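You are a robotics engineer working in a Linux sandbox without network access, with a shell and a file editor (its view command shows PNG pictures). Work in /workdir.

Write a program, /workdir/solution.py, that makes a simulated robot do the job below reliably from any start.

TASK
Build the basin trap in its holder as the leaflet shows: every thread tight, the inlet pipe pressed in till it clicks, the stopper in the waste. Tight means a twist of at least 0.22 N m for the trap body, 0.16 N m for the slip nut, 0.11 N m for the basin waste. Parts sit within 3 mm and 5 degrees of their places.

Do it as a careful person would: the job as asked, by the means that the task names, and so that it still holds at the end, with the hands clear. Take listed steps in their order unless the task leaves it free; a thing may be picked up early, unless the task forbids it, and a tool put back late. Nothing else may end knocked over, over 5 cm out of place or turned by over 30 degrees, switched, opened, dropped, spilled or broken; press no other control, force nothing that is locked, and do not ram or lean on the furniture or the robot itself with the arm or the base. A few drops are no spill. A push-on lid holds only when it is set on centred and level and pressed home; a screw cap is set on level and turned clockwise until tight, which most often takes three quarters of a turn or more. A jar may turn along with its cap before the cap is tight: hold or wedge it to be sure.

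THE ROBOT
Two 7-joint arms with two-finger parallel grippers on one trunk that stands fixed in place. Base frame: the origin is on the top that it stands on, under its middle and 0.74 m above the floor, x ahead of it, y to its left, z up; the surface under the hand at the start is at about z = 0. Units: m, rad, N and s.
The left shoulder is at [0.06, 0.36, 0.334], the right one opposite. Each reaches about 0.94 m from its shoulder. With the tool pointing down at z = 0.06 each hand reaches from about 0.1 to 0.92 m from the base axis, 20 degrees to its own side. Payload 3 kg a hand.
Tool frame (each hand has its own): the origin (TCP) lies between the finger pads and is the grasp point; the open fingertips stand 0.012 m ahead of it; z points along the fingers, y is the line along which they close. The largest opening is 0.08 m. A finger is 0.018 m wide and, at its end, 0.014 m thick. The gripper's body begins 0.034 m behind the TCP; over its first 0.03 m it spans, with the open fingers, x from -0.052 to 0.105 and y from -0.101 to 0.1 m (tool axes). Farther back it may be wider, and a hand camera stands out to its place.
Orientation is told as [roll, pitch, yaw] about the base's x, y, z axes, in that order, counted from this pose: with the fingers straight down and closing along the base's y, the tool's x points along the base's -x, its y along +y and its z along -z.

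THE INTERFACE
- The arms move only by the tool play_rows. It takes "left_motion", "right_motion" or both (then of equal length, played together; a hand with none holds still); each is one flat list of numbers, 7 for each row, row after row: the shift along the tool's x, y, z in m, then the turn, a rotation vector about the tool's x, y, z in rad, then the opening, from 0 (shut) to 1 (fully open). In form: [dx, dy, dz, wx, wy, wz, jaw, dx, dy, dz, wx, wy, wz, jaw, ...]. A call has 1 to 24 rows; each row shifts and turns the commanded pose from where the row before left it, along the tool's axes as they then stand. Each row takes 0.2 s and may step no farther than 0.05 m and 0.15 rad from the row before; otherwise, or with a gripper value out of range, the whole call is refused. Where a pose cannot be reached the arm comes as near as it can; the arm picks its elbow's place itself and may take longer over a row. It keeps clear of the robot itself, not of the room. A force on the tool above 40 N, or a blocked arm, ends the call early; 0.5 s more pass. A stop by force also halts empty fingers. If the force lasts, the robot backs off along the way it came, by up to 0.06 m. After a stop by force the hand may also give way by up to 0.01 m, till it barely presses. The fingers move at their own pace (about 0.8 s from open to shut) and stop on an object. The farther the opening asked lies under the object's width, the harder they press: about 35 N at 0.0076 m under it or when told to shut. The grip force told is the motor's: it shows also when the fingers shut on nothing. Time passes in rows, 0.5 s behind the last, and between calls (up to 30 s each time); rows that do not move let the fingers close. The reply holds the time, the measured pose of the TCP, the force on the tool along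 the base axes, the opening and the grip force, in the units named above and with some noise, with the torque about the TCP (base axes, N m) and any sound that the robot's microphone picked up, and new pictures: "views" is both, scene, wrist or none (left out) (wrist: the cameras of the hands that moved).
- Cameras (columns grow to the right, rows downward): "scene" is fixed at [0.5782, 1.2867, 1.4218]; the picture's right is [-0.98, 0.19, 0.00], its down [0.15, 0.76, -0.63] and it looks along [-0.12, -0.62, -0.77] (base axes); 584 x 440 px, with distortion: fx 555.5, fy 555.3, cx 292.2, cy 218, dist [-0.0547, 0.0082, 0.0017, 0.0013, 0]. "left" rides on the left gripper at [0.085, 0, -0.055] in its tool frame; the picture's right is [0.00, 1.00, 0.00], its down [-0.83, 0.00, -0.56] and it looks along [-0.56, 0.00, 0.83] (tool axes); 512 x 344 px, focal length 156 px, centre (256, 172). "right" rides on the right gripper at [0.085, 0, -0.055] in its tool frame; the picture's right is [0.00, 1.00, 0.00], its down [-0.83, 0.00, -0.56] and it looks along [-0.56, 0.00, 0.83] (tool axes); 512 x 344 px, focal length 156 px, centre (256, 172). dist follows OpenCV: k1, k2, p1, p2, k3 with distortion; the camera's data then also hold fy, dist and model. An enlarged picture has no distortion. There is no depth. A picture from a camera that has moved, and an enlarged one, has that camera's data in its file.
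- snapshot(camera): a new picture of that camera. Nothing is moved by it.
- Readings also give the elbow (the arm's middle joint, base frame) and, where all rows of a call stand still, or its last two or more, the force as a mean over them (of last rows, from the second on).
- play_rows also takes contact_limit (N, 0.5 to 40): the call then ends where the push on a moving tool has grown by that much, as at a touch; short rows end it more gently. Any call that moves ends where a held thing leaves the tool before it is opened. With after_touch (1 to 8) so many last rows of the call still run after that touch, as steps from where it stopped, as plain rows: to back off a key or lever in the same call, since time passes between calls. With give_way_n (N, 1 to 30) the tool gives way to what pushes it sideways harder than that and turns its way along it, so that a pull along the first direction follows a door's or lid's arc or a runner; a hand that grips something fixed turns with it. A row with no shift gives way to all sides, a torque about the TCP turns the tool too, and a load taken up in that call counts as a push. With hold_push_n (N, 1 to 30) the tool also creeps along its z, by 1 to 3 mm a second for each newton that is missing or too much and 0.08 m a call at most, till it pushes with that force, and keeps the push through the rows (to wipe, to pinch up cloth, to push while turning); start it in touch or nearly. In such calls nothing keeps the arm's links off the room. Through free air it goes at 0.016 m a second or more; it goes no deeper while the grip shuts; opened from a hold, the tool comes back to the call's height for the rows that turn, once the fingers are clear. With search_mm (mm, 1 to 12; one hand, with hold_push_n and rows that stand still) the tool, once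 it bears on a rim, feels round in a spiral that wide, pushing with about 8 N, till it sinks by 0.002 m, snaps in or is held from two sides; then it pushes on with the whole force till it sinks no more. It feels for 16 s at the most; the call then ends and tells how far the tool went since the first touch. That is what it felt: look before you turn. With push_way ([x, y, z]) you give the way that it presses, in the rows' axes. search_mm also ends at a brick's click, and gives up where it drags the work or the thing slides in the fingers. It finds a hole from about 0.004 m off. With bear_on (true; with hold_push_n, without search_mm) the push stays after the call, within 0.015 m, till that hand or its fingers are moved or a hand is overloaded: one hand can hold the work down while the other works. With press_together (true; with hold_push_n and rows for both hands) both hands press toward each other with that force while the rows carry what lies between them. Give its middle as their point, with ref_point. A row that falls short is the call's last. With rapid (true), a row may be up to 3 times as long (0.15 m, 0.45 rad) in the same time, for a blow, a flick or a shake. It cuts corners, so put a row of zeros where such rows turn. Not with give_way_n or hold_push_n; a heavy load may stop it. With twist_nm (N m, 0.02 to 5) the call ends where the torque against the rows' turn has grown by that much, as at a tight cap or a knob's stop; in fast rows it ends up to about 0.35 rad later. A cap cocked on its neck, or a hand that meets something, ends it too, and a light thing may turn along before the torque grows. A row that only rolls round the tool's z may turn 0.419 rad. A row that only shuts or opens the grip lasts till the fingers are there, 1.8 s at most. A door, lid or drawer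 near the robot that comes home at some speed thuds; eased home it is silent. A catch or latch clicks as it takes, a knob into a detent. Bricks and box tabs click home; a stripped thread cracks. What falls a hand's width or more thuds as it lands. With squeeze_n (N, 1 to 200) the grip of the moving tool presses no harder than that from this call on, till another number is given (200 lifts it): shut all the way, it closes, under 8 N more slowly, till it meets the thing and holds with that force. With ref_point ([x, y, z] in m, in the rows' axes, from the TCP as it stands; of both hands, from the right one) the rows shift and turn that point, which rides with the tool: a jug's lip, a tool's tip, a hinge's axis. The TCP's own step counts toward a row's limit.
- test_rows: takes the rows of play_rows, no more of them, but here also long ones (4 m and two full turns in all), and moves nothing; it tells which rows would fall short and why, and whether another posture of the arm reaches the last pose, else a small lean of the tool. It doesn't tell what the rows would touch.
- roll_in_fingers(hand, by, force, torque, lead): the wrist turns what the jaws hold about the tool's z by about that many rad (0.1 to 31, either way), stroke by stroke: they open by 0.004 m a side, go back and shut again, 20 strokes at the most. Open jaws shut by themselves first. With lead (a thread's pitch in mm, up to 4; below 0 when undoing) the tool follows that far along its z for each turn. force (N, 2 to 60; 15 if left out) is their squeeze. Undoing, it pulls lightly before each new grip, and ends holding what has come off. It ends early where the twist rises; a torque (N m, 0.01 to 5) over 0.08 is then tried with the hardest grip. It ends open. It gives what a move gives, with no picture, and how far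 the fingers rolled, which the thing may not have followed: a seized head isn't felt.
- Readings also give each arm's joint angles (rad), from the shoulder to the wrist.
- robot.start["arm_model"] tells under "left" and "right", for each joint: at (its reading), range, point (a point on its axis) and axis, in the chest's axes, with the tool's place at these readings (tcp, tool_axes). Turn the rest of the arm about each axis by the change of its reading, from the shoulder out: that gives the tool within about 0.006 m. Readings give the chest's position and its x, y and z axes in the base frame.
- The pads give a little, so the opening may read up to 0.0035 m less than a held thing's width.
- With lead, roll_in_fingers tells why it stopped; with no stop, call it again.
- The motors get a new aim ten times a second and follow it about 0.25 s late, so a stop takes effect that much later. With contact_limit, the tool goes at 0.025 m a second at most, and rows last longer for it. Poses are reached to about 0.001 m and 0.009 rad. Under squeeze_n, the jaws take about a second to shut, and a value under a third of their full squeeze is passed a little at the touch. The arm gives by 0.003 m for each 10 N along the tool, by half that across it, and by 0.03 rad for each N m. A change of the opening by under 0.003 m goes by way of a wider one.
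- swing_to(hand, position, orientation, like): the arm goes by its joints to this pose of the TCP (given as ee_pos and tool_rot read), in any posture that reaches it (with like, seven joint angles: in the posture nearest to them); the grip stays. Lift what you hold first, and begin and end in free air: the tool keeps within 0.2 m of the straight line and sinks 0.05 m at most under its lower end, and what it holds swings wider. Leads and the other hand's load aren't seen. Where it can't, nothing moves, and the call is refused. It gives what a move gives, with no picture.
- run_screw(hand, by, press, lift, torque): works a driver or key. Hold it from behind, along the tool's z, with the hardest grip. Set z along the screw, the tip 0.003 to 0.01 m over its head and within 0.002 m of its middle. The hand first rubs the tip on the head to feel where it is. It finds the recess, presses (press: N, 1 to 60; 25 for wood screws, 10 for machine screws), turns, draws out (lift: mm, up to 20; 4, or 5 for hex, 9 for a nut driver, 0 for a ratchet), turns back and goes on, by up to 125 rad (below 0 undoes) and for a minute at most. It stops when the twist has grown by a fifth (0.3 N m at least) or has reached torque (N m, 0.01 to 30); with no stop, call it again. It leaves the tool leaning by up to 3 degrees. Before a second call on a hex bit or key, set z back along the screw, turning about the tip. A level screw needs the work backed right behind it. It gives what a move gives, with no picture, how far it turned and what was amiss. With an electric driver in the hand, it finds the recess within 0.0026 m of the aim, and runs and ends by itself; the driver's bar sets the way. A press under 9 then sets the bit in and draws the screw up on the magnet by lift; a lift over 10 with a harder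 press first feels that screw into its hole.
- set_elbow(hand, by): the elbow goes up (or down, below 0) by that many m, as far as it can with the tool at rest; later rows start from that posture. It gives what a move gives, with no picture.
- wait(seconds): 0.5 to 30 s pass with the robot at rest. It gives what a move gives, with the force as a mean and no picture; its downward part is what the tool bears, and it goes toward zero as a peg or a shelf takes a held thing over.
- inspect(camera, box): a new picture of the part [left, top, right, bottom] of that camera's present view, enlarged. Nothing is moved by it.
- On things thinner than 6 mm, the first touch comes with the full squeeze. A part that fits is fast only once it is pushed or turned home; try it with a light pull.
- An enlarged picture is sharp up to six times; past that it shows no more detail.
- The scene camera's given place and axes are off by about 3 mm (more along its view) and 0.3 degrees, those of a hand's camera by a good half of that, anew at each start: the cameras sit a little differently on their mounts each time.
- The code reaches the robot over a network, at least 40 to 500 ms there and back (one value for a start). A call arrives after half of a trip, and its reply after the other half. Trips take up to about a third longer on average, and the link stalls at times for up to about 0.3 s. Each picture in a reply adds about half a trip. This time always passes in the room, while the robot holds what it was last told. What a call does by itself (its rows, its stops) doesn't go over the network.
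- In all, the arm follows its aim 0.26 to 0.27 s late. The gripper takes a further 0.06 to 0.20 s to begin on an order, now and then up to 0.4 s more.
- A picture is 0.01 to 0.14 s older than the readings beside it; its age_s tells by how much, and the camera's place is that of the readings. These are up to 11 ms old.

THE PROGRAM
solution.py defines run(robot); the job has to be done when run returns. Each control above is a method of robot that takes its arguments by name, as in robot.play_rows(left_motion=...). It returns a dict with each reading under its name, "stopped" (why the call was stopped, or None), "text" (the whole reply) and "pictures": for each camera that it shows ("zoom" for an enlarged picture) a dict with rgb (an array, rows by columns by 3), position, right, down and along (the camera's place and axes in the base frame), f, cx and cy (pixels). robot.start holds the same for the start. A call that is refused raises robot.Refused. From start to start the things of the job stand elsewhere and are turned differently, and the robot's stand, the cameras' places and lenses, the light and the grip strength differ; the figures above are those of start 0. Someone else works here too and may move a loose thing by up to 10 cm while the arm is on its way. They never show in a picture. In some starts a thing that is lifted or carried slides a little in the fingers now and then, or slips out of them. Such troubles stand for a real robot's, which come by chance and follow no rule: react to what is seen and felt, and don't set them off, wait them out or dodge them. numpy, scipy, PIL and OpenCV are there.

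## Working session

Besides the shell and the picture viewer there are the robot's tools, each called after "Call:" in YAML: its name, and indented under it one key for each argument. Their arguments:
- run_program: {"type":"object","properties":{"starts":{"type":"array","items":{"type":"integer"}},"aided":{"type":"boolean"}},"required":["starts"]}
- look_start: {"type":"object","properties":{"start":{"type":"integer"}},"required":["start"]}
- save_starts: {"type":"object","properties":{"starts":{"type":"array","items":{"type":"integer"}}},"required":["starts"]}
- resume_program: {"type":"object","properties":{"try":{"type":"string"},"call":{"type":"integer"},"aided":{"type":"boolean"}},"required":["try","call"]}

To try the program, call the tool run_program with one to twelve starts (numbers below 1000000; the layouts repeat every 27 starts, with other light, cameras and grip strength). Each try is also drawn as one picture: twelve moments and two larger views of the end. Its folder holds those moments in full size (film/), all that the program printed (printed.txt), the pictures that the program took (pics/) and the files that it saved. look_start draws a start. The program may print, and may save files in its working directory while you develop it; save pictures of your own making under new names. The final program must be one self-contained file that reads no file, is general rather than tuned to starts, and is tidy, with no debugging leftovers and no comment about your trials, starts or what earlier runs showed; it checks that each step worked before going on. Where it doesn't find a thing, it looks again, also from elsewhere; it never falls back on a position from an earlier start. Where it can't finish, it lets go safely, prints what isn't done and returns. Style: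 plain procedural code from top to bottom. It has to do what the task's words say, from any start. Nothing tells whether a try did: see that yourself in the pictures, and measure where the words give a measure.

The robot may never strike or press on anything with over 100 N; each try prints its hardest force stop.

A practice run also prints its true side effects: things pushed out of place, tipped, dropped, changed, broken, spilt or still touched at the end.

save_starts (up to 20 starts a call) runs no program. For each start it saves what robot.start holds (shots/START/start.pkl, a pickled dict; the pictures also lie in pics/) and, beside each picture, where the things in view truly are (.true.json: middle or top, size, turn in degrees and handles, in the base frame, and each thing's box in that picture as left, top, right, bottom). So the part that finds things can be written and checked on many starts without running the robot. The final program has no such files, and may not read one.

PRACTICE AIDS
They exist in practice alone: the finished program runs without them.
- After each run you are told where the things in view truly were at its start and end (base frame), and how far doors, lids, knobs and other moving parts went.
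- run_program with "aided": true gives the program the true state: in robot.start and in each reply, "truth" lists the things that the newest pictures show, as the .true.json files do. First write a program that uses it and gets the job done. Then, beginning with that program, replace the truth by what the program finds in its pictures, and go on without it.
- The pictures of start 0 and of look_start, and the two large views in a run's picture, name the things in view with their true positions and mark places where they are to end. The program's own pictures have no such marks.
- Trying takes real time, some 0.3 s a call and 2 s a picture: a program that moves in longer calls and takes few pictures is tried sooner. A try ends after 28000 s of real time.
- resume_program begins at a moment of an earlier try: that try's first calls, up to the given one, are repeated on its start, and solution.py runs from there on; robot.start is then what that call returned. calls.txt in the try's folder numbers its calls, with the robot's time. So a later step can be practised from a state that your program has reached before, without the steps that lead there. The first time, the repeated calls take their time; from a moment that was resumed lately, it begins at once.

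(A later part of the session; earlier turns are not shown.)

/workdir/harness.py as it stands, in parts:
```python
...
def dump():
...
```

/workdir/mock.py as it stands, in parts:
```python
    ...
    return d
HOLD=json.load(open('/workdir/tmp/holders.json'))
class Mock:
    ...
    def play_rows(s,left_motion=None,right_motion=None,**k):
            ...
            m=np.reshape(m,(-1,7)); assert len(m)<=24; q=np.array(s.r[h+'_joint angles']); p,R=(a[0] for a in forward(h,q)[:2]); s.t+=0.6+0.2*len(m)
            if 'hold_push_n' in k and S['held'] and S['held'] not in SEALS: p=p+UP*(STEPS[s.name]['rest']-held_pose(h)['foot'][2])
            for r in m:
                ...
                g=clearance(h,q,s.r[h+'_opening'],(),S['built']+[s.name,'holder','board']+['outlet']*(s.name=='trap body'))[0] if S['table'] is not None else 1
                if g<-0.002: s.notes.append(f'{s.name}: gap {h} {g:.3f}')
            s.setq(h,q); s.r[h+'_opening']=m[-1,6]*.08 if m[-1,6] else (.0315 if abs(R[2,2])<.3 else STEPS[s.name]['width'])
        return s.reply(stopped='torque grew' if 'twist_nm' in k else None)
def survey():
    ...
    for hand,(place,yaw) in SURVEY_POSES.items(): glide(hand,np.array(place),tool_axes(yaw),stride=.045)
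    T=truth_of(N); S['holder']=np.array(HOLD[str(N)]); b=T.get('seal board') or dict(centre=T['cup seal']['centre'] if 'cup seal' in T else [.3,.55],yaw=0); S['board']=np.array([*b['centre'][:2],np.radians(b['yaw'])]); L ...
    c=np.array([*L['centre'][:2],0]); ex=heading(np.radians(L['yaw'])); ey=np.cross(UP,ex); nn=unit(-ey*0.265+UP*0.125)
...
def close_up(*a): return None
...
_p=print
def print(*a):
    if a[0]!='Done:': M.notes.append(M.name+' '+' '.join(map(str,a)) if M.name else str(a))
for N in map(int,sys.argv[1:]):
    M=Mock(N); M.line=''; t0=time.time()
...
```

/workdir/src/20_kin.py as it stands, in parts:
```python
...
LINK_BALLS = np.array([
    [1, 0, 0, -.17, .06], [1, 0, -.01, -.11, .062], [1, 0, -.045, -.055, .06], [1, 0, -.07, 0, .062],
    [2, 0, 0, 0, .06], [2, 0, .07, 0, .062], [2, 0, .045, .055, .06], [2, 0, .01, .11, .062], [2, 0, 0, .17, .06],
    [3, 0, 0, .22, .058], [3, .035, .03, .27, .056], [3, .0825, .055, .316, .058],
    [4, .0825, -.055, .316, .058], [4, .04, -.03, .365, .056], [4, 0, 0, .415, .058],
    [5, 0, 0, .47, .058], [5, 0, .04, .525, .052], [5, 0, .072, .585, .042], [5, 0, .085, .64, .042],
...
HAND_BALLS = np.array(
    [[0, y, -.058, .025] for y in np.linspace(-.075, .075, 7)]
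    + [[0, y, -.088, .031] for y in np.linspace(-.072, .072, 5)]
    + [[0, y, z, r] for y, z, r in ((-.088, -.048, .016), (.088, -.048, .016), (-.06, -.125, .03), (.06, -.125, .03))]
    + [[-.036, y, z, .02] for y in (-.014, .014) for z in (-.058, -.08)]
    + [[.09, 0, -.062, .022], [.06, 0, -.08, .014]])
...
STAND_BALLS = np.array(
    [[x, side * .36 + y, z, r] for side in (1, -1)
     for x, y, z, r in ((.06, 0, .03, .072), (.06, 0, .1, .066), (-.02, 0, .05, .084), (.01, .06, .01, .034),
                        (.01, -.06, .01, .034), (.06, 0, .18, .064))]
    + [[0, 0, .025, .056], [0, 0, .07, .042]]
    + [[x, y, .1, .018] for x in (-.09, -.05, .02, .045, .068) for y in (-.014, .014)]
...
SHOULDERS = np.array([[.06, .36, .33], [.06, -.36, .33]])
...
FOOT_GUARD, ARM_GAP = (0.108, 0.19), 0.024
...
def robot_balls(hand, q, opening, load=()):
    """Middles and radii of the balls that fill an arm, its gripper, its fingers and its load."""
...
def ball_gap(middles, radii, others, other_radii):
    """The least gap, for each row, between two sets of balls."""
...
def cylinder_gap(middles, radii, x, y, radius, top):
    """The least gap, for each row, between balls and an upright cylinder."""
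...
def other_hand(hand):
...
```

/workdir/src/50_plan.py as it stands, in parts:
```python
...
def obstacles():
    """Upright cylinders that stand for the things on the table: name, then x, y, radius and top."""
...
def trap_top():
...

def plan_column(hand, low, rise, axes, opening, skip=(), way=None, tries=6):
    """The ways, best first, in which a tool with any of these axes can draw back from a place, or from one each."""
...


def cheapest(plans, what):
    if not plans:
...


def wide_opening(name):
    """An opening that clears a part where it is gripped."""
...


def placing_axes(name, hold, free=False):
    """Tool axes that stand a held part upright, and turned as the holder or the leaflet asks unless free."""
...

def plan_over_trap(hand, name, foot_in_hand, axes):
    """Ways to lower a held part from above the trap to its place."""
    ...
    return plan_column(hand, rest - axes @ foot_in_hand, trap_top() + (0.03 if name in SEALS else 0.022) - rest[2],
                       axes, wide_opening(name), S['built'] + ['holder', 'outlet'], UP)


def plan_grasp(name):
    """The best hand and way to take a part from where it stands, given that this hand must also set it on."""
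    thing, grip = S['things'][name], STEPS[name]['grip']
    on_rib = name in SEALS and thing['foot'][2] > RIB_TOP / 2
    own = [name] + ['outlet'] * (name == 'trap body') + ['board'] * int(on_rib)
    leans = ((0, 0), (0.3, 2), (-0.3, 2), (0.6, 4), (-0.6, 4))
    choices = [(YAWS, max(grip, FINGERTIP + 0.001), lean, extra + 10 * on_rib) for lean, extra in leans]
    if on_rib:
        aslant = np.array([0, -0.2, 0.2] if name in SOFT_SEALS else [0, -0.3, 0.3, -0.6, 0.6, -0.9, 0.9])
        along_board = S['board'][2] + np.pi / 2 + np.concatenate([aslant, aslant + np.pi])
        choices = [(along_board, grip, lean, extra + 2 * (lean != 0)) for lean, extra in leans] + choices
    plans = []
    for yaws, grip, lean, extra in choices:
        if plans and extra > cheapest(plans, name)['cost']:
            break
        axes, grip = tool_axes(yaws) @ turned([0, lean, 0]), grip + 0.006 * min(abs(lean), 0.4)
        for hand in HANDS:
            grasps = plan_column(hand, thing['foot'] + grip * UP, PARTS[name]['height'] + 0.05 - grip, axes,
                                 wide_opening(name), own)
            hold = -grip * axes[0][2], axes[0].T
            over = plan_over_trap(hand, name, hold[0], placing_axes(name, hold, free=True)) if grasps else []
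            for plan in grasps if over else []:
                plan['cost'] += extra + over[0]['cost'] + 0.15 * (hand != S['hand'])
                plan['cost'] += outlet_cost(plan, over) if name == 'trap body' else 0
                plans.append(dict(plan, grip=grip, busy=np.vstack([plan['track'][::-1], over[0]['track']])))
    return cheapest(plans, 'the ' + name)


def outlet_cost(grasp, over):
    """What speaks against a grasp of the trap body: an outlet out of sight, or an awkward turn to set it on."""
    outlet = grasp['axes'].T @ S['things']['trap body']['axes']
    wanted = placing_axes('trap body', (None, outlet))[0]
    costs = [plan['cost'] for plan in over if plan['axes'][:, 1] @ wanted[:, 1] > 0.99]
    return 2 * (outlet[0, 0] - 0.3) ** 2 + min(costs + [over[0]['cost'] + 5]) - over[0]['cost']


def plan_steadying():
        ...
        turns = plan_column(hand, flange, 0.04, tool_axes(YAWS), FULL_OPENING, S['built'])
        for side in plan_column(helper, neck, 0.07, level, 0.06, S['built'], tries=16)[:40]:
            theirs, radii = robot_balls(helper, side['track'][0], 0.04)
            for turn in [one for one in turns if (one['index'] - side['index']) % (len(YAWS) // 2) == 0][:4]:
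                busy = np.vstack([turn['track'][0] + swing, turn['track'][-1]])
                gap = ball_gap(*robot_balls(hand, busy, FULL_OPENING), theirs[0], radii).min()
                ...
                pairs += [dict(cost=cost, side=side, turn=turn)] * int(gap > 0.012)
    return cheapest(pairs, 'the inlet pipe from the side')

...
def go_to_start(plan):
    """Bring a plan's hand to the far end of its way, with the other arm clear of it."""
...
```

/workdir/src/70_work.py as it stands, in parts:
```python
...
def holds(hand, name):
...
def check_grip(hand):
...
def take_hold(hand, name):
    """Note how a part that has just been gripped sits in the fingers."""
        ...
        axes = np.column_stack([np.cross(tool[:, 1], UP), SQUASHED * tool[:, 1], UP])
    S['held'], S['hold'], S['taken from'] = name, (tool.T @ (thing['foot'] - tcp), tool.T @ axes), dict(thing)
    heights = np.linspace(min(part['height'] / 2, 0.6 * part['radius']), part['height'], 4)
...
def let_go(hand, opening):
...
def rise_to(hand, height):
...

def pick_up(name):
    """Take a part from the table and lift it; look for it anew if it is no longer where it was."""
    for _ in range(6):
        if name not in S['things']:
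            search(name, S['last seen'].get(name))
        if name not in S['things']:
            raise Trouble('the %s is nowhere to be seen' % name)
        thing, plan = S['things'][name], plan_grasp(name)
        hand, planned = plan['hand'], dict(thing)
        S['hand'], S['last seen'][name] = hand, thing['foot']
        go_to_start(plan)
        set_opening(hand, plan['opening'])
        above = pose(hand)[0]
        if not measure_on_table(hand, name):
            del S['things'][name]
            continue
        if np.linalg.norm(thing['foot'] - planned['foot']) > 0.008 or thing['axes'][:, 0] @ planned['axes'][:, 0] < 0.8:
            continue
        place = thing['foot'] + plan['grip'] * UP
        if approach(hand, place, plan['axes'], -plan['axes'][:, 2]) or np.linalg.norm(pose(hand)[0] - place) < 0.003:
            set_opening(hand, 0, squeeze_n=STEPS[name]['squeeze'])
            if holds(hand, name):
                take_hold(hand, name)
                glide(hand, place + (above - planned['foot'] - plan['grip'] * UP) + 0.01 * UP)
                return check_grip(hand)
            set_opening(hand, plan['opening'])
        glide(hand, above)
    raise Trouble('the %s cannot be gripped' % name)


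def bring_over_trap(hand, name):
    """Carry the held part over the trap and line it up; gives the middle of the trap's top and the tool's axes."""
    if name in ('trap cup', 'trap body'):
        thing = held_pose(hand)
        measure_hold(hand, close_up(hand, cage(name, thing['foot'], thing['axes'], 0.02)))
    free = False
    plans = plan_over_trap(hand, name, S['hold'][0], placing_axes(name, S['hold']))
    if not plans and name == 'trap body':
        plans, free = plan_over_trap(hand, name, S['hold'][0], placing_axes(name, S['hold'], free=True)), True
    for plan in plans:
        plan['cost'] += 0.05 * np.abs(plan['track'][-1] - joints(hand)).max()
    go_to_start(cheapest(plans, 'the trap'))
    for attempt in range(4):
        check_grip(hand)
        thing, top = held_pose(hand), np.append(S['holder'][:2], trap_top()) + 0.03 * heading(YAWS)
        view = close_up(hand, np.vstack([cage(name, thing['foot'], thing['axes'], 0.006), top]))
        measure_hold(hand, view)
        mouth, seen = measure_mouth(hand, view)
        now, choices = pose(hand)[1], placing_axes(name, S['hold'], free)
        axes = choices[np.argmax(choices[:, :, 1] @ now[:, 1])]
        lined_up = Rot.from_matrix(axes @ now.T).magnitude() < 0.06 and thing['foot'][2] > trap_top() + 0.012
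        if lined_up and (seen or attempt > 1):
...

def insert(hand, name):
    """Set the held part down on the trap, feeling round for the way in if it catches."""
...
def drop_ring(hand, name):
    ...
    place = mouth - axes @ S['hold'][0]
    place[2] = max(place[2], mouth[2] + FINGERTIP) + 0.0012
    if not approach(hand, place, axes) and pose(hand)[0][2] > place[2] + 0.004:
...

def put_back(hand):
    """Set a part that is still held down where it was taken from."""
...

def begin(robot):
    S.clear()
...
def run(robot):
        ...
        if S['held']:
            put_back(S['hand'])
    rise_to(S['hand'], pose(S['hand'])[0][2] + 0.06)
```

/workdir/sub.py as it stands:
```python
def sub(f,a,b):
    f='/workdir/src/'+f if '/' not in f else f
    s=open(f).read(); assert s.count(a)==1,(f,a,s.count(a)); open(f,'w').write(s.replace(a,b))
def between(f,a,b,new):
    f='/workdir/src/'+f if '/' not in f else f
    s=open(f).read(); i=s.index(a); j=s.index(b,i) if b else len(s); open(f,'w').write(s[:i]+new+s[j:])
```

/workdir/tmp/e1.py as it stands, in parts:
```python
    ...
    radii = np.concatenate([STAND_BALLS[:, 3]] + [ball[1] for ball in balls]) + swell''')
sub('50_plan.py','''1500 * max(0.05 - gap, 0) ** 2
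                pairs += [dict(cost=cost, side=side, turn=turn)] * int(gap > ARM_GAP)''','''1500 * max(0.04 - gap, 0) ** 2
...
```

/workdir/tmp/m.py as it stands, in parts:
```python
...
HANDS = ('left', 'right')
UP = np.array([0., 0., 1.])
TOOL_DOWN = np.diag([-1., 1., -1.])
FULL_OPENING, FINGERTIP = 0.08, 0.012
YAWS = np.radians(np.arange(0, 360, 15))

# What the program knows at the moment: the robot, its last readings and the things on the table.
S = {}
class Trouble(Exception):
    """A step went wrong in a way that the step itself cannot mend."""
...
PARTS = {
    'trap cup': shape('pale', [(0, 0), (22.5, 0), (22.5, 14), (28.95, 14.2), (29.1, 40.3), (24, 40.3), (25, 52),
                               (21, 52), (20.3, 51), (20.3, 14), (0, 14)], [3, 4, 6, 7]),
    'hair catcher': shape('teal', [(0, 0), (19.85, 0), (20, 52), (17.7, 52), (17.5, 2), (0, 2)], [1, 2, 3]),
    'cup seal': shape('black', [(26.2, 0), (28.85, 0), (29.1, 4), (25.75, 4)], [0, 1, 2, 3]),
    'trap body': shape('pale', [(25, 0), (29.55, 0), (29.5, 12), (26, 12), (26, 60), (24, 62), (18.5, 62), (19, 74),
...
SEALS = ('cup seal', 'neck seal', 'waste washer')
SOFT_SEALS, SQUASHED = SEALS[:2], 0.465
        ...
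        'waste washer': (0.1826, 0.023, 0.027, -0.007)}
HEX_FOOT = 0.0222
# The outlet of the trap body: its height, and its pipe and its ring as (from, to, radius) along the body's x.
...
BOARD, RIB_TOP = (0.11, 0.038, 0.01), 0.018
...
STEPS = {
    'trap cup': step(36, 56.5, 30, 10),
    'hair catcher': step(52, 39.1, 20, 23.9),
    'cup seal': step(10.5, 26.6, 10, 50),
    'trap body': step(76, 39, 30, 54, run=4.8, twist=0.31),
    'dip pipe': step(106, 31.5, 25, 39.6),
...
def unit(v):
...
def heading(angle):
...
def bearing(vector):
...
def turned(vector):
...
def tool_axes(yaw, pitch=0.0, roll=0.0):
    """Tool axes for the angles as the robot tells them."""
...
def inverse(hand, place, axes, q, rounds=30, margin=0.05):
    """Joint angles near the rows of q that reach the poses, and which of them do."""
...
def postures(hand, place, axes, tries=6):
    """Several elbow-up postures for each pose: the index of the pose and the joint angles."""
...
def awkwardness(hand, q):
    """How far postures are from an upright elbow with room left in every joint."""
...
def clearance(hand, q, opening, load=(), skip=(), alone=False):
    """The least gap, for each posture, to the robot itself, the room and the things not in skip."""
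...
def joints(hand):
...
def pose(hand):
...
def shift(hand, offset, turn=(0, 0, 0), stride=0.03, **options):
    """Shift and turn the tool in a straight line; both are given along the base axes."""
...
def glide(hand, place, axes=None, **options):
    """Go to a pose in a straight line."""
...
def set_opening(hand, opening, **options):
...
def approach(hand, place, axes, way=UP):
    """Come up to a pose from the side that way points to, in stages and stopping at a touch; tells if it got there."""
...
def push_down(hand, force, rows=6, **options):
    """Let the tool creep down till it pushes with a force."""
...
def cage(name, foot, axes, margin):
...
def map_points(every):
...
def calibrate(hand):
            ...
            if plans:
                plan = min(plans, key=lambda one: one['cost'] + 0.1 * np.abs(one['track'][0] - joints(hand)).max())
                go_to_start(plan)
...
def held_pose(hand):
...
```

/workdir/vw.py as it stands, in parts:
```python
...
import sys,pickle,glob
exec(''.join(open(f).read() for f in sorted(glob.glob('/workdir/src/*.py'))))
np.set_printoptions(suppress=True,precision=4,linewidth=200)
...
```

```bash
cd /workdir && cat > tmp/e2.py <<'E'
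exec(open('sub.py').read())
between('50_plan.py','def plan_column(','def cheapest','''def free_spots(near):
    """Places on the table with room all round, the best first."""
    spots = map_points(20).reshape(-1, 3)
    posts = [cylinder[:3] for _, cylinder in obstacles()] + [(x, y, 0.15) for x, y, _ in [*SHOULDERS, 0 * UP]]
    room = np.min([np.hypot(spots[:, 0] - x, spots[:, 1] - y) - radius for x, y, radius in posts]
                  + [(spots @ planes[:, :3].T - planes[:, 3]).max(1) - 0.08 for planes in S['solids'].values()]
                  + [(S['table'][:, 3] - spots @ S['table'][:, :3].T).min(1)], 0)
    return spots[np.argsort(np.linalg.norm(spots - near, axis=1) + 6 * np.maximum(0.09 - room, 0))[:20]]


def plan_column(hand, low, rise, axes, opening, skip=(), way=UP, tries=6):
    """The ways, best first, in which a tool with any of these axes can draw back from its low place."""
    index, q = postures(hand, low, axes, tries)
    if not len(q):
        return []
    low, way = (np.broadcast_to(vectors, (len(axes), 3))[index] for vectors in (low, way))
    axes, track, gap, good = axes[index], [], np.ones(len(q)), np.ones(len(q), bool)
    for distance in np.linspace(0, rise, int(rise / 0.03) + 2):
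        q, done = inverse(hand, low + distance * way, axes, q, rounds=8)
        track.append(q)
        gap, good = np.minimum(gap, clearance(hand, q, opening, skip=skip, alone=True)), good & done
    cost = (np.maximum(awkwardness(hand, track[0]), awkwardness(hand, q)) + 1000 * np.maximum(0.04 - gap, 0) ** 2
            + 0.015 / (np.clip(gap, 0, 0.04) + 0.002))
    return [dict(hand=hand, cost=cost[i], index=index[i], axes=axes[i], way=way[i], track=np.array(track)[:, i],
                 opening=opening) for i in np.argsort(cost) if good[i] and gap[i] > 0]


''')
sub('50_plan.py',"S['built'] + ['holder', 'outlet'], UP)","S['built'] + ['holder', 'outlet'])")
between('50_plan.py','def plan_grasp(','def outlet_cost','''def plan_grasp(name):
    """The best hand and way to take a part from where it stands.

    A part that has to be taken aslant is only set down elsewhere, unless it is a seal.
    Otherwise the same hand must also be able to set it on the trap.
    """
    thing, grip = S['things'][name], STEPS[name]['grip']
    on_rib = name in SEALS and thing['foot'][2] > RIB_TOP / 2
    choices = [(YAWS, max(grip, FINGERTIP + 0.001), lean, 12 * on_rib) for lean in LEANS]
    if on_rib:
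        aslant = np.array([0, -0.2, 0.2] if name in SOFT_SEALS else [0, -0.3, 0.3, -0.6, 0.6, -0.9, 0.9])
        along_board = S['board'][2] + np.pi / 2 + np.concatenate([aslant, aslant + np.pi])
        choices = [(along_board, grip, lean, 0) for lean in LEANS] + choices
    plans = []
    for yaws, grip, lean, extra in choices:
        extra, aside = extra + 4 * (lean != 0) + 2 * abs(lean), lean != 0 and name not in SEALS
        if plans and extra > cheapest(plans, name)['cost']:
            continue
        axes = tool_axes(yaws) @ turned([0, lean, 0])
        grip, own = grip + finger_depth(axes[0]) - FINGERTIP, [name] + ['board'] * int(on_rib)
        for hand in HANDS:
            grasps = plan_column(hand, thing['foot'] + grip * UP, PARTS[name]['height'] + 0.05 - grip, axes,
                                 wide_opening(name), own + ['outlet'] * (name == 'trap body' and not aside),
                                 unit(UP - axes[:, :, 2]))
            hold, over = (-grip * axes[0][2], axes[0].T), [dict(cost=2, track=np.zeros((0, 7)))]
            if grasps and not aside:
                over = plan_over_trap(hand, name, hold[0], placing_axes(name, hold, free=True))
            for plan in grasps if over else []:
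                plan['cost'] += extra + over[0]['cost'] + 0.15 * (hand != S['hand'])
                plan['cost'] += outlet_cost(plan, over) if name == 'trap body' and not aside else 0
                plans.append(dict(plan, grip=grip, aside=aside,
                                  busy=np.vstack([plan['track'][::-1], over[0]['track']])))
    return cheapest(plans, 'the ' + name)


''')
sub('50_plan.py','''def placing_axes(''','''def finger_depth(axes):
    """How far below the TCP the lowest corner of a fingertip lies."""
    return FINGER_WIDTH / 2 * abs(axes[2, 0]) - FINGERTIP * axes[2, 2]


def placing_axes(''')
sub('50_plan.py',"level, 0.06, S['built'], tries=16)","level, 0.06, S['built'], -level[:, :, 2], tries=16)")
sub('00_head.py','''FULL_OPENING, FINGERTIP = 0.08, 0.012
YAWS = np.radians(np.arange(0, 360, 15))
''','''FULL_OPENING, FINGERTIP, FINGER_WIDTH = 0.08, 0.012, 0.018
# The turns of the tool about the vertical, and its leans about the closing line, among which plans choose.
YAWS, LEANS = np.radians(np.arange(0, 360, 15)), (0, 0.3, -0.3, 0.6, -0.6, -0.8, 1.0, 1.25)
''')
between('70_work.py','def pick_up(','def bring_over_trap','''def pick_up(name):
    """Take a part from the table and lift it; look for it anew if it is no longer where it was."""
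    for _ in range(7):
        if name not in S['things']:
            search(name, S['last seen'].get(name))
        if name not in S['things']:
            raise Trouble('the %s is nowhere to be seen' % name)
        thing, plan = S['things'][name], plan_grasp(name)
        hand, planned = plan['hand'], dict(thing)
        S['hand'], S['last seen'][name] = hand, thing['foot']
        go_to_start(plan)
        set_opening(hand, plan['opening'])
        above = pose(hand)[0]
        if not measure_on_table(hand, name):
            del S['things'][name]
            continue
        if np.linalg.norm(thing['foot'] - planned['foot']) > 0.008 or thing['axes'][:, 0] @ planned['axes'][:, 0] < 0.8:
            continue
        place, above = thing['foot'] + plan['grip'] * UP, above + thing['foot'] - planned['foot']
        if approach(hand, place, plan['axes'], plan['way']) or np.linalg.norm(pose(hand)[0] - place) < 0.003:
            set_opening(hand, 0, squeeze_n=STEPS[name]['squeeze'])
            if holds(hand, name):
                take_hold(hand, name)
                glide(hand, above + 0.01 * UP)
                check_grip(hand)
                if not plan['aside']:
                    return
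                set_down(hand)
                continue
            set_opening(hand, plan['opening'])
        glide(hand, above)
    raise Trouble('the %s cannot be gripped' % name)


def set_down(hand):
    """Stand the held part on a free spot of the table, and draw the open hand up."""
    name = S['held']
    for spot in free_spots(held_pose(hand)['foot']):
        axes = placing_axes(name, S['hold'], free=True)
        plans = plan_column(hand, spot - axes @ S['hold'][0], 0.07, axes, wide_opening(name))
        if not plans:
            continue
        go_to_start(nearest_plan(plans, 'the table'))
        check_grip(hand)
        above, axes = pose(hand)[0], line_up(hand, free=True)
        if approach(hand, spot + 0.002 * UP - axes @ S['hold'][0], axes) or held_pose(hand)['foot'][2] < 0.005:
            push_down(hand, 2, rows=3)
            thing = held_pose(hand)
            thing.update(foot=thing['foot'] * [1, 1, 0], axes=turned(bearing(thing['axes'][:, 0]) * UP))
            let_go(hand, wide_opening(name))
            return rise_to(hand, above[2])
        glide(hand, above)
    raise Trouble('there is no room to set the %s down' % name)


def line_up(hand, free, also=()):
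    """Look at the held part and the other points given; gives the nearest tool axes that set it on, and the view."""
    name, thing = S['held'], held_pose(hand)
    view = close_up(hand, np.vstack([cage(name, thing['foot'], thing['axes'], 0.006 if len(also) else 0.02), *also]))
    measure_hold(hand, view)
    choices = placing_axes(name, S['hold'], free)
    return choices[np.argmax(choices[:, :, 1] @ pose(hand)[1][:, 1])], view


''')
sub('70_work.py',"above, axes = pose(hand)[0], line_up(hand, free=True)","above, axes = pose(hand)[0], line_up(hand, True)[0]")
between('70_work.py','def bring_over_trap(','def insert','''def bring_over_trap(hand, name):
    """Carry the held part over the trap and line it up; gives the middle of the trap's top and the tool's axes."""
    if name in ('trap cup', 'trap body'):
        line_up(hand, False)
    free = False
    plans = plan_over_trap(hand, name, S['hold'][0], placing_axes(name, S['hold']))
    if not plans and name == 'trap body':
        plans, free = plan_over_trap(hand, name, S['hold'][0], placing_axes(name, S['hold'], free=True)), True
    go_to_start(nearest_plan(plans, 'the trap'))
    for attempt in range(4):
        check_grip(hand)
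        axes, view = line_up(hand, free, np.append(S['holder'][:2], trap_top()) + 0.03 * heading(YAWS))
        mouth, seen = measure_mouth(hand, view)
        turn = Rot.from_matrix(axes @ pose(hand)[1].T).magnitude()
        if turn < 0.06 and held_pose(hand)['foot'][2] > trap_top() + 0.012 and (seen or attempt > 1):
            break
        glide(hand, mouth + 0.025 * UP - axes @ (S['hold'][0] + [0 if seen else 0.025, 0, 0]), axes)
    return mouth, axes


''')
sub('50_plan.py','''def wide_opening(''','''def nearest_plan(plans, what):
    """The best of the plans, counting how far their arms have to swing."""
    return cheapest([dict(plan, cost=plan['cost'] + 0.07 * np.abs(plan['track'][-1] - joints(plan['hand'])).max())
                     for plan in plans], what)


def wide_opening(''')
sub('60_look.py',"plan = min(plans, key=lambda one: one['cost'] + 0.1 * np.abs(one['track'][0] - joints(hand)).max())","plan = nearest_plan(plans, 'the holder')")
sub('70_work.py',"place[2] = max(place[2], mouth[2] + FINGERTIP) + 0.0012","place[2] = max(place[2], mouth[2] + finger_depth(axes)) + 0.0012")
sub('70_work.py',"""    S['held'], S['hold'], S['taken from'] = name, (tool.T @ (thing['foot'] - tcp), tool.T @ axes), dict(thing)""","""    S['held'], S['hold'] = name, (tool.T @ (thing['foot'] - tcp), tool.T @ axes)""")
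between('70_work.py','def put_back(','def begin','''def give_up(hand):
    """Let go of a part that is still held: on a free spot, or failing that on whatever lies under it."""
    try:
        set_down(hand)
    except Trouble as trouble:
        print('Letting go where the hand is:', trouble)
        shift(hand, -held_pose(hand)['foot'][2] * UP, contact_limit=4)
        let_go(hand, FULL_OPENING)


''')
sub('70_work.py',"put_back(S['hand'])","give_up(S['hand'])")
sub('/workdir/mock.py',"if 'hold_push_n' in k and S['held'] and S['held'] not in SEALS:","if 'hold_push_n' in k and S['held'] and S['held'] not in SEALS and np.linalg.norm(p[:2]-S['holder'][:2])<.03:")
sub('/workdir/mock.py',"(.0315 if abs(R[2,2])<.3 else","(.0315 if abs(R[2,2])<.2 else")
sub('/workdir/mock.py',"""b=T.get('seal board') or dict(centre=T['cup seal']['centre'] if 'cup seal' in T else [.3,.55],yaw=0);""","""b=T.get('seal board') or dict(centre=(np.array(T['cup seal']['centre'])*.48+np.array(T['waste washer']['centre'])*.52),yaw=np.degrees(bearing(np.array(T['waste washer']['centre'])-T['cup seal']['centre'])));""")
E
python3 tmp/e2.py
python3 - <<'E'
import json,numpy as np
H=json.load(open('/workdir/tmp/holders.json')); known=list(H.values()); out=dict(H)
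for n in range(20):
    d={}
    for c in ('scene','left','right'):
        for o in json.load(open(f'/workdir/shots/{n}/pics/000_{c}.true.json'))['things']: d[o['name']]=o
    L=d['trap leaflet']; P=np.array([o['centre'][:2] for k,o in d.items() if k!='trap leaflet'])
    c=[h for h in known if abs((np.degrees(h[2])-180)-L['yaw'])<23]
    sc=[np.linalg.norm(P-h[:2],axis=1).min() for h in c]
    if str(n) not in H: out[str(n)]=c[int(np.argmax(sc))]
    print(n,out[str(n)],np.round(sc,2), end=' | ')
json.dump(out,open('/workdir/tmp/holders_all.json','w'))
E
sed -i 's#tmp/holders.json#tmp/holders_all.json#' mock.py; cat src/*.py mock.py > tmp/m.py; (OMP_NUM_THREADS=1 python3 tmp/m.py 6 17 15 & OMP_NUM_THREADS=1 python3 tmp/m.py 2 0 12; wait)
```

```text
0 [0.346, 0.147, 0.786] [0.14 0.13 0.13] | 1 [0.34, -0.051, 1.573] [0.11 0.08 0.1  0.1 ] | 2 [0.346, 0.147, 0.786] [0.08 0.07 0.07] | 3 [0.343, 0.049, 1.575] [0.06 0.03 0.1  0.1 ] | 4 [0.341, 0.05, 1.571] [0.06 0.07 0.13 0.13] | 5 [0.346, 0.147, 0.786] [0.15 0.1  0.1 ] | 6 [0.341, 0.152, 1.569] [0.07 0.12 0.02 0.02] | 7 [0.346, 0.147, 0.786] [0.1  0.05 0.05] | 8 [0.346, 0.147, 0.786] [0.07 0.06 0.06] | 9 [0.341, 0.05, 1.571] [0.08 0.03 0.13 0.13] | 10 [0.346, 0.147, 0.786] [0.11 0.03 0.02] | 11 [0.341, 0.152, 1.569] [0.05 0.15 0.12 0.12] | 12 [0.276, 0.077, 0.788] [0.07 0.12 0.12] | 13 [0.346, 0.147, 0.786] [0.1  0.09 0.09] | 14 [0.274, 0.076, 0.787] [0.08 0.13 0.13] | 15 [0.343, 0.049, 1.575] [0.07 0.08 0.07 0.07] | 16 [0.341, 0.05, 1.571] [0.07 0.07 0.12 0.11] | 17 [0.274, 0.076, 0.787] [0.08 0.1  0.1 ] | 18 [0.346, 0.147, 0.786] [0.13 0.07 0.07] | 19 [0.341, 0.05, 1.571] [0.08 0.06 0.11 0.11] | 2 t=535 cpu=36  r2.1 l1.1 l3.4 l0.9 l0.9 l3.2 r1.1 r8.0L6 r1.4 r0.7 [l210 1.6] r0.7 ['inlet pipe Trying again: no free way for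 the right arm', 'basin waste: gap right -0.009', 'basin waste: gap right -0.021', 'basin waste: gap right -0.016', 'basin waste: gap right -0.013']
6 t=608 cpu=54  r0.8 l10.7L12 r1.0 l6.0 l1.0 l1.0 r3.4 r0.7 r0.7 r0.9 r8.0L6 r0.7 [l240 1.8] r3.9 ['basin waste: gap right -0.009', 'basin waste: gap right -0.021', 'basin waste: gap right -0.016', 'basin waste: gap right -0.013', 'basin waste: gap right -0.010']
0 t=656 cpu=55  l1.0 l0.9 l3.7 l0.9 r0.9 l3.2 l4.3 r8.0L6 r0.7 l2.8 l8.0L6 r0.9 [l195 1.6] l2.7 ['no truth slip nut', 'no truth waste stopper', 'basin waste: gap right -0.008', 'basin waste: gap right -0.021', 'basin waste: gap right -0.016']
12 t=586 cpu=41  l1.0 r1.0 l4.1 r0.9 l4.5 l3.5 r0.9 l1.2 r1.1 r0.9 [l180 1.6] r3.4 ['basin waste: gap right -0.008', 'basin waste: gap right -0.020', 'basin waste: gap right -0.016', 'basin waste: gap right -0.013', 'basin waste: gap right -0.009']
17 t=1010 cpu=173  r0.8 l1.3 l5.0 l0.9 l0.9 r3.4 r0.8 r10.6L10 l2.2 r1.0 r8.0L6 r0.8 [l165 1.6] [l165 1.6] [l165 1.6] [l165 1.6] r2.2 ['basin waste Trying again: no free way for the right arm', 'basin waste: gap right -0.008', 'basin waste: gap right -0.020', 'basin waste: gap right -0.016', 'basin waste: gap right -0.013']
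15 t=577 cpu=58  r0.7 l0.9 r19.6L6 l0.9 l0.7 r2.8 r0.8 r9.7L6 r0.7 r0.8 l1.0 [l225 1.8] r1.2 ['basin waste: gap right -0.009', 'basin waste: gap right -0.021', 'basin waste: gap right -0.016', 'basin waste: gap right -0.013', 'basin waste: gap right -0.010']
```

```bash
cd /workdir && cat > tmp/dbg.py <<'E'
import sys,glob
src=''.join(open(f).read() for f in sorted(glob.glob('/workdir/src/*.py')))+open('/workdir/mock.py').read().split('for N in map')[0]
exec(src)
def setup(n):
    global N,M
    N=n; M=Mock(n); M.line=''; begin(M); survey()
def why(hand,q,opening,skip=(),load=(),alone=True):
    middles, radii = robot_balls(hand, q, opening, load); body=slice(len(LINK_BALLS), len(LINK_BALLS) + len(HAND_BALLS)); other=other_hand(hand)
    theirs, their_radii = robot_balls(other, joints(other), FULL_OPENING, S['load'][other])
    if alone: theirs, their_radii = SHOULDERS[None, [HANDS.index(other)]], np.array([0.058])
    g=dict(other=2 * (ball_gap(middles, radii, theirs[0], their_radii) - ARM_GAP),self=ball_gap(middles[:, 19:], radii[19:], middles[:, :9], radii[:9]) - 0.01,table=2 * ((middles[:, 9:body.stop, 2] - radii[9:body.stop]).min(1) - 0.005))
    middles, radii = middles[:, 9:], radii[9:]
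    g['stand']=ball_gap(middles, radii, STAND_BALLS[:, :3], STAND_BALLS[:, 3]) - 0.005
    g['guard']=np.min([3 * cylinder_gap(middles, radii, x, y, *FOOT_GUARD) for x, y, _ in SHOULDERS],0)
    for name,c in obstacles():
        if name not in skip: g[name]=np.minimum(g.get(name,1),cylinder_gap(middles, radii, *c))
    for k,planes in S['solids'].items(): g[k]=((middles @ planes[:, :3].T - planes[:, 3]).max(-1) - radii).min(1)
    return g
def table(name,lean=0,yaws=YAWS,skip=()):
    t=S['things'][name]; axes=tool_axes(yaws)@turned([0,lean,0]); grip=STEPS[name]['grip']+finger_depth(axes[0])-FINGERTIP
    for hand in HANDS:
        idx,q=postures(hand,t['foot']+grip*UP,axes)
        if not len(q): _p(hand,'no IK'); continue
        g=why(hand,q,wide_opening(name),[name,*skip]); m=np.min(list(g.values()),0); aw=awkwardness(hand,q); out=[]
        for i in sorted(set(idx)):
            j=np.where(idx==i)[0]; j=j[np.argmax(m[j]-.001*aw[j])]; k=min(g,key=lambda k:g[k][j]); out.append((m[j],f'{np.degrees(yaws[i]):.0f}:{k}={m[j]*1000:.0f} aw{aw[j]:.1f}'))
        _p(name,t['foot'],lean,hand,[o for _,o in sorted(out)[::-1][:4]])
E
cat > tmp/d1.py <<'E'
exec(open('/workdir/tmp/dbg.py').read())
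setup(0); table('inlet pipe'); table('basin waste')
setup(6); table('basin waste'); table('trap body',skip=['outlet'])
setup(17); table('basin waste')
setup(15)
al=S['board'][2]+np.pi/2+np.array([0,-.2,.2,np.pi,np.pi-.2,np.pi+.2])
for l in (0,.3,-.3,.6,1.0): table('cup seal',l,al,['board'])
table('inlet pipe')
E
python3 tmp/d1.py
```

```text
inlet pipe [0.059 0.113 0.   ] 0 left ['270:stand=20 aw1.1', '240:self=17 aw1.2', '285:self=16 aw1.2', '255:self=16 aw1.2']
inlet pipe [0.059 0.113 0.   ] 0 right ['135:stand=-11 aw0.3', '120:stand=-20 aw0.2', '165:stand=-21 aw0.3', '195:stand=-21 aw0.2']
basin waste [ 0.064 -0.092  0.   ] 0 left ['60:stand=-16 aw0.2', '90:stand=-30 aw0.1', '210:stand=-34 aw0.3', '345:stand=-37 aw0.1']
basin waste [ 0.064 -0.092  0.   ] 0 right ['135:stand=0 aw1.0', '90:stand=-0 aw1.0', '120:stand=-2 aw0.9', '75:stand=-2 aw0.9']
basin waste [0.107 0.078 0.   ] 0 left ['195:stand=-1 aw0.8', '240:stand=-2 aw0.8', '285:stand=-2 aw0.8', '105:stand=-2 aw1.1']
basin waste [0.107 0.078 0.   ] 0 right ['195:stand=-1 aw0.1', '240:stand=-2 aw0.1', '285:stand=-2 aw0.1', '15:stand=-4 aw0.1']
trap body [0.428 0.548 0.   ] 0 left ['270:board=91 aw0.0', '90:board=91 aw0.0', '15:leaflet=89 aw0.0', '195:leaflet=89 aw0.0']
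right no IK
basin waste [0.063 0.092 0.   ] 0 left ['225:stand=0 aw0.9', '270:stand=-0 aw0.9', '240:stand=-1 aw1.0', '285:stand=-2 aw1.0']
basin waste [0.063 0.092 0.   ] 0 right ['225:stand=-21 aw0.1', '240:stand=-25 aw0.1', '120:stand=-26 aw0.1', '270:stand=-27 aw0.1']
cup seal [0.13  0.235 0.018] 0 left ['2:guard=-160 aw2.4', '14:guard=-188 aw2.4', '205:guard=-204 aw2.4', '25:guard=-204 aw2.6']
cup seal [0.13  0.235 0.018] 0 right ['2:guard=-160 aw0.0', '182:guard=-160 aw0.0', '194:guard=-188 aw0.0', '14:guard=-188 aw0.0']
cup seal [0.13  0.235 0.018] 0.3 left ['2:guard=-106 aw2.0', '14:guard=-154 aw2.1', '25:guard=-191 aw2.3', '205:guard=-207 aw2.4']
cup seal [0.13  0.235 0.018] 0.3 right ['2:guard=-106 aw0.0', '14:guard=-154 aw0.0', '25:guard=-191 aw0.0', '205:guard=-207 aw0.1']
cup seal [0.13  0.235 0.018] -0.3 left ['25:guard=-207 aw2.2', '2:guard=-213 aw3.6', '14:guard=-216 aw2.5']
cup seal [0.13  0.235 0.018] -0.3 right ['182:guard=-106 aw0.0', '194:guard=-154 aw0.0', '205:guard=-191 aw0.0', '25:guard=-207 aw0.1']
cup seal [0.13  0.235 0.018] 0.6 left ['194:guard=-218 aw2.8', '182:guard=-244 aw4.7']
cup seal [0.13  0.235 0.018] 0.6 right ['2:guard=-70 aw0.1', '14:guard=-124 aw0.1', '25:guard=-172 aw0.1', '205:guard=-200 aw0.2']
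cup seal [0.13  0.235 0.018] 1.0 left ['2:guard=-33 aw0.4', '14:guard=-91 aw0.6', '25:guard=-147 aw0.8', '205:guard=-185 aw1.0']
cup seal [0.13  0.235 0.018] 1.0 right ['2:guard=-33 aw0.4', '14:guard=-91 aw0.6', '25:guard=-147 aw0.7', '205:guard=-185 aw0.5']
inlet pipe [0.275 0.026 0.   ] 0 left ['195:holder=16 aw0.0', '15:holder=16 aw0.0', '30:holder=16 aw0.0', '225:holder=16 aw0.0']
inlet pipe [0.275 0.026 0.   ] 0 right ['15:holder=16 aw0.0', '195:holder=16 aw0.0', '45:holder=16 aw0.0', '210:holder=16 aw0.0']
```

```bash
cd /workdir && cat > tmp/e3.py <<'E'
exec(open('sub.py').read())
sub('50_plan.py','''    choices = [(YAWS, max(grip, FINGERTIP + 0.001), lean, 12 * on_rib) for lean in LEANS]
    if on_rib:
        aslant = np.array([0, -0.2, 0.2] if name in SOFT_SEALS else [0, -0.3, 0.3, -0.6, 0.6, -0.9, 0.9])
        along_board = S['board'][2] + np.pi / 2 + np.concatenate([aslant, aslant + np.pi])
        choices = [(along_board, grip, lean, 0) for lean in LEANS] + choices
''','''    choices = [(YAWS, max(grip, FINGERTIP + 0.001), lean, 12 * on_rib) for lean in LEANS]
    if on_rib:
        choices = [(S['board'][2] + np.add.outer([np.pi / 2, -np.pi / 2], np.multiply(shares, ASLANT[name])).ravel(),
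                    grip, lean, extra) for shares, extra in (([0, -0.3, 0.3], 0), ([-0.65, 0.65], 1), ([-1, 1], 2))
                   for lean in LEANS] + choices
''')
sub('10_parts.py','''HEX_FOOT =''','''# How far from the length of the board the fingers may close on a seal without meeting the rib under it.
ASLANT = {'cup seal': 0.72, 'neck seal': 0.5, 'waste washer': 0.95}
HEX_FOOT =''')
E
python3 tmp/e3.py; cat src/*.py mock.py > tmp/m.py; export OMP_NUM_THREADS=1; (D=1 python3 tmp/m.py 2; python3 tmp/m.py 15) & D=1 python3 tmp/m.py 17; wait
```

```text
2 t=554 cpu=47  r2.1 l1.1 l3.2 l0.9 l0.9 l3.3 r1.1 r8.1L6 r0.7 r1.4 r0.7 [l210 1.6] r0.7 ['basin waste: gap right -0.009', 'basin waste: gap right -0.021', 'basin waste: gap right -0.016', 'basin waste: gap right -0.013', 'basin waste: gap right -0.010']
15 t=578 cpu=63  r0.7 l0.9 l11.1L10 l0.7 l0.7 r2.9 r0.8 l9.3L6 r0.9 r0.8 l0.9 [l225 1.8] r1.4 ['basin waste: gap right -0.009', 'basin waste: gap right -0.021', 'basin waste: gap right -0.016', 'basin waste: gap right -0.013', 'basin waste: gap right -0.010']
FAIL right start [-0.1   -0.9    0.     2.2    0.     1.842 -0.8  ] goal [ 1.116 -0.084  0.     2.38   0.     0.845 -1.764] tcp [[ 0.298 -0.384  0.57 ]] [[0.273 0.076 0.256]]
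[ 0.044  0.038  0.04   0.049  0.065  0.088  0.107  0.125  0.111  0.008 -0.079 -0.137 -0.151 -0.096 -0.02 ] [0.044 0.038 0.04  0.049 0.065 0.088 0.107 0.125 0.149 0.164 0.148 0.147 0.101 0.06  0.031] [0.57  0.556 0.54  0.523 0.504 0.483 0.461 0.438 0.414 0.389 0.364 0.337 0.311 0.283 0.256]
other [ 0.466  0.64   0.195  1.975  0.379  1.963 -2.841] [0.276 0.076 0.155]
```

```bash
cd /workdir && cat > tmp/e4.py <<'E'
exec(open('sub.py').read())
between('50_plan.py',"                busy = np.vstack([turn['track'][0] + swing","    return cheapest(pairs","""                low, high = turn['track'][0] + swing, turn['track'][-1] + swing
                gaps = np.array([ball_gap(*robot_balls(hand, q, FULL_OPENING), theirs[0], radii).min()
                                 for q in (low, high)]) - [0.012, ARM_GAP + 0.004]
                cost = side['cost'] + awkwardness(hand, low).max() + 1500 * (np.maximum(0.025 - gaps, 0) ** 2).sum()
                pairs += [dict(cost=cost, side=side, turn=turn)] * int(gaps.min() > 0)
""")
sub('/workdir/mock.py',"if g<-0.002:","if g<(-0.002 if s.name!='basin waste' else -0.025):")
E
python3 tmp/e4.py; cat src/*.py mock.py > tmp/m.py; export OMP_NUM_THREADS=1; (python3 tmp/m.py 17 1 3 5 7 9 11 13 19) & python3 tmp/m.py 4 8 10 12 14 16 18 0; wait
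```

```text
4 t=578 cpu=39  r0.8 l0.9 r4.0 l0.9 l0.7 r3.0 l2.4 l0.7 r0.9 l0.9 [l225 2.0] l0.9 []
8 t=596 cpu=52  r3.1 l2.1 l4.4 l0.9 r1.5 l5.3 r2.1 r0.9 r1.4 r0.7 [l195 1.7] r1.7 []
10 t=599 cpu=39  l1.0 r1.3 l3.4 l1.8 r0.9 l3.0 l1.5 r3.7 l1.4 r1.9 [l195 1.7] l0.9 []
17 t=716 cpu=150  r0.8 l1.3 l4.9 l0.9 l0.9 r3.5 r0.8 r10.6L10 l2.1 r1.0 r8.0L6 r0.8 [l180 1.8] r2.2 []
12 t=582 cpu=54  l1.0 r1.0 l3.9 r0.9 l4.8 l3.6 r0.9 l1.3 r1.1 r0.9 [l180 1.8] r3.4 []
1 t=544 cpu=36  l1.1 r2.3 r3.1 r1.2 r1.0 r2.6 r0.7 r0.7 r0.7 l1.6 [l240 2.2] r1.1 []
3 t=526 cpu=36  l1.8 l0.7 r3.6 r0.7 r0.7 r2.5 r1.9 r0.9 r0.7 r0.7 [l255 2.3] l0.9 []
14 t=574 cpu=41  r0.7 l1.1 r4.1 l1.1 l0.9 r3.1 r0.8 r0.8 r0.8 r2.2 [l195 1.8] l2.7 ['no truth waste stopper']
5 t=539 cpu=38  l1.0 l0.9 l3.6 l0.9 l0.9 r3.4 r1.0 r0.7 r1.1 l1.0 [l195 1.7] r1.2 []
16 t=554 cpu=44  r1.1 r1.2 r3.0 r0.9 l0.9 r2.9 l3.9 l0.7 r1.0 l1.1 [l240 2.1] l2.5 ['no truth slip nut', 'no truth waste stopper']
18 t=541 cpu=43  r0.9 l1.1 l3.3 l0.9 l1.7 l4.6 l0.9 r0.9 l2.8 l1.2 [l195 1.7] r0.7 ['waste washer: short left']
7 t=613 cpu=59  l1.1 l0.9 l5.2 l0.9 r0.9 r3.6 r0.9 r8.4L6 r0.8 r1.1 r9.0L6 r0.7 [l210 1.8] r8.1L3 r0.7 []
9 t=541 cpu=36  r0.7 l1.7 r3.7 l0.9 l0.7 r2.8 r1.1 r0.7 r2.6 l0.9 [l225 2.0] r2.3 []
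0 t=642 cpu=55  l1.0 l0.9 l3.4 l0.9 r0.9 l3.3 l4.3 r8.0L6 r0.7 l3.0 l8.0L6 r0.9 [l195 1.7] l2.7 ['no truth slip nut', 'no truth waste stopper']
11 t=563 cpu=31  l1.1 r0.9 r4.0 l4.2 l1.0 r2.9 r0.7 r0.8 r0.8 l1.0 [l225 1.9] r1.4 []
13 t=587 cpu=47  l1.4 r2.0 l3.5 r0.9 r0.7 l3.0 l0.9 l2.7 l0.9 r0.9 [l195 1.7] r2.1 ['no truth inlet pipe']
19 t=559 cpu=39  r0.7 r1.7 r3.2 l0.9 l0.7 r2.8 r0.7 r1.9 r0.9 r8.4L6 l0.9 [l225 2.0] l0.9 []
```

```bash
cd /workdir && python3 vw.py 034_start0 446,455,465 3 && cp tmp/a.png tmp/a0.png && python3 vw.py 034_start12 384,396,403 3 && python3 mont.py tmp/b.png 1 1 tmp/a0.png tmp/a.png; grep -n "stopper" runs/034_start0/log.txt runs/034_start12/log.txt | cut -c1-200
```

```text
runs/034_start0/log.txt:29:   found waste stopper [0.1632 0.1754 0.    ] err_mm=[1.2 4.4 0. ]
runs/034_start0/log.txt:581:== build_in waste stopper
runs/034_start0/log.txt:582:   grasp waste stopper right cost=0.00 angles [0.     0.     1.5708] q [ 1.38  0.56  0.    2.2   0.    0.38 -0.19]
runs/034_start0/log.txt:592:   fit waste stopper q=0.70 foot [0.163  0.1698 0.    ] moved [-0.2 -0.3  0. ] tilt=0.000 err_mm=[ 1.  -1.2  0. ] 
runs/034_start0/log.txt:598:== put_on right waste stopper
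runs/034_start0/log.txt:603:   fit waste stopper q=0.46 foot [0.3468 0.1487 0.232 ] moved [0.4 0.6 0.2] tilt=0.012 err_mm=[ 0.8 -0.3  0. ] 
runs/034_start0/log.txt:604:   fit waste stopper q=0.42 foot [0.3472 0.1566 0.2315] moved [-0.  -0.2 -0.4] tilt=0.348 err_mm=[ 1.2  7.6 -0.5] 
runs/034_start0/log.txt:605:   fit waste stopper q=0.30 foot [0.3469 0.1545 0.2314] moved [-0.3 -1.2  0.1] tilt=0.250 err_mm=[ 0.9  5.5 -0.6] 
runs/034_start0/log.txt:606:   fit waste stopper q=0.53 foot [0.3468 0.1487 0.233 ] moved [-0.4 -0.8  0.3] tilt=0.098 err_mm=[ 0.8 -0.3  1. ] 
runs/034_start0/log.txt:610:   fit waste stopper q=0.62 foot [0.3475 0.1497 0.2355] moved [-0.1 -0.4  0.1] tilt=0.006 err_mm=[0.5 0.7 4.5] 
runs/034_start0/log.txt:617:== secure right waste stopper
runs/034_start0/log.txt:621:   fit waste stopper q=0.82 foot [0.3475 0.1489 0.2016] moved [ 0.2 -0.7  1.1] tilt=0.029 err_mm=[ 0.5 -0.1 -0.4] 
runs/034_start0/log.txt:622:   on_trap waste stopper -0.001269694395821746
runs/034_start0/log.txt:623:PRINT Done: waste stopper
runs/034_start12/log.txt:29:   found waste stopper [0.1916 0.0019 0.    ] err_mm=[3.6 2.9 0. ]
runs/034_start12/log.txt:510:== build_in waste stopper
runs/034_start12/log.txt:511:   grasp waste stopper right cost=2.09 angles [0.     0.     3.1416] q [ 1.22  0.32  0.    2.72  0.    0.1  -1.92]
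runs/034_start12/log.txt:521:   fit waste stopper q=0.69 foot [ 0.1891 -0.0015  0.    ] moved [1.  0.2 0. ] tilt=0.000 err_mm=[ 1.1 -0.5  0. ] 
runs/034_start12/log.txt:527:== put_on right waste stopper
runs/034_start12/log.txt:535:   fit waste stopper q=0.44 foot [0.2761 0.0785 0.2318] moved [-0.1  0.5 -0.2] tilt=0.007 err_mm=[ 1.1 -0.5 -0.2] 
runs/034_start12/log.txt:536:   fit waste stopper q=0.36 foot [0.267  0.0844 0.2293] moved [-0.1  0.7  0. ] tilt=0.355 err_mm=[-8.   5.4 -2.7] 
runs/034_start12/log.txt:537:   fit waste stopper q=0.35 foot [0.2722 0.0809 0.2329] moved [ 1.  -1.   0.3] tilt=0.253 err_mm=[-2.8  1.9  0.9] 
runs/034_start12/log.txt:538:   fit waste stopper q=0.44 foot [0.2732 0.0812 0.2302] moved [ 0.4 -0.3 -0.3] tilt=0.056 err_mm=[-1.8  2.2 -1.8] 
runs/034_start12/log.txt:544:== secure right waste stopper
runs/034_start12/log.txt:548:   fit waste stopper q=0.76 foot [0.2755 0.0778 0.2014] moved [ 0.7 -0.4  0.9] tilt=0.023 err_mm=[ 0.5 -0.2 -0.6] 
runs/034_start12/log.txt:549:   on_trap waste stopper -0.001570004207456956
runs/034_start12/log.txt:550:PRINT Done: waste stopper
```

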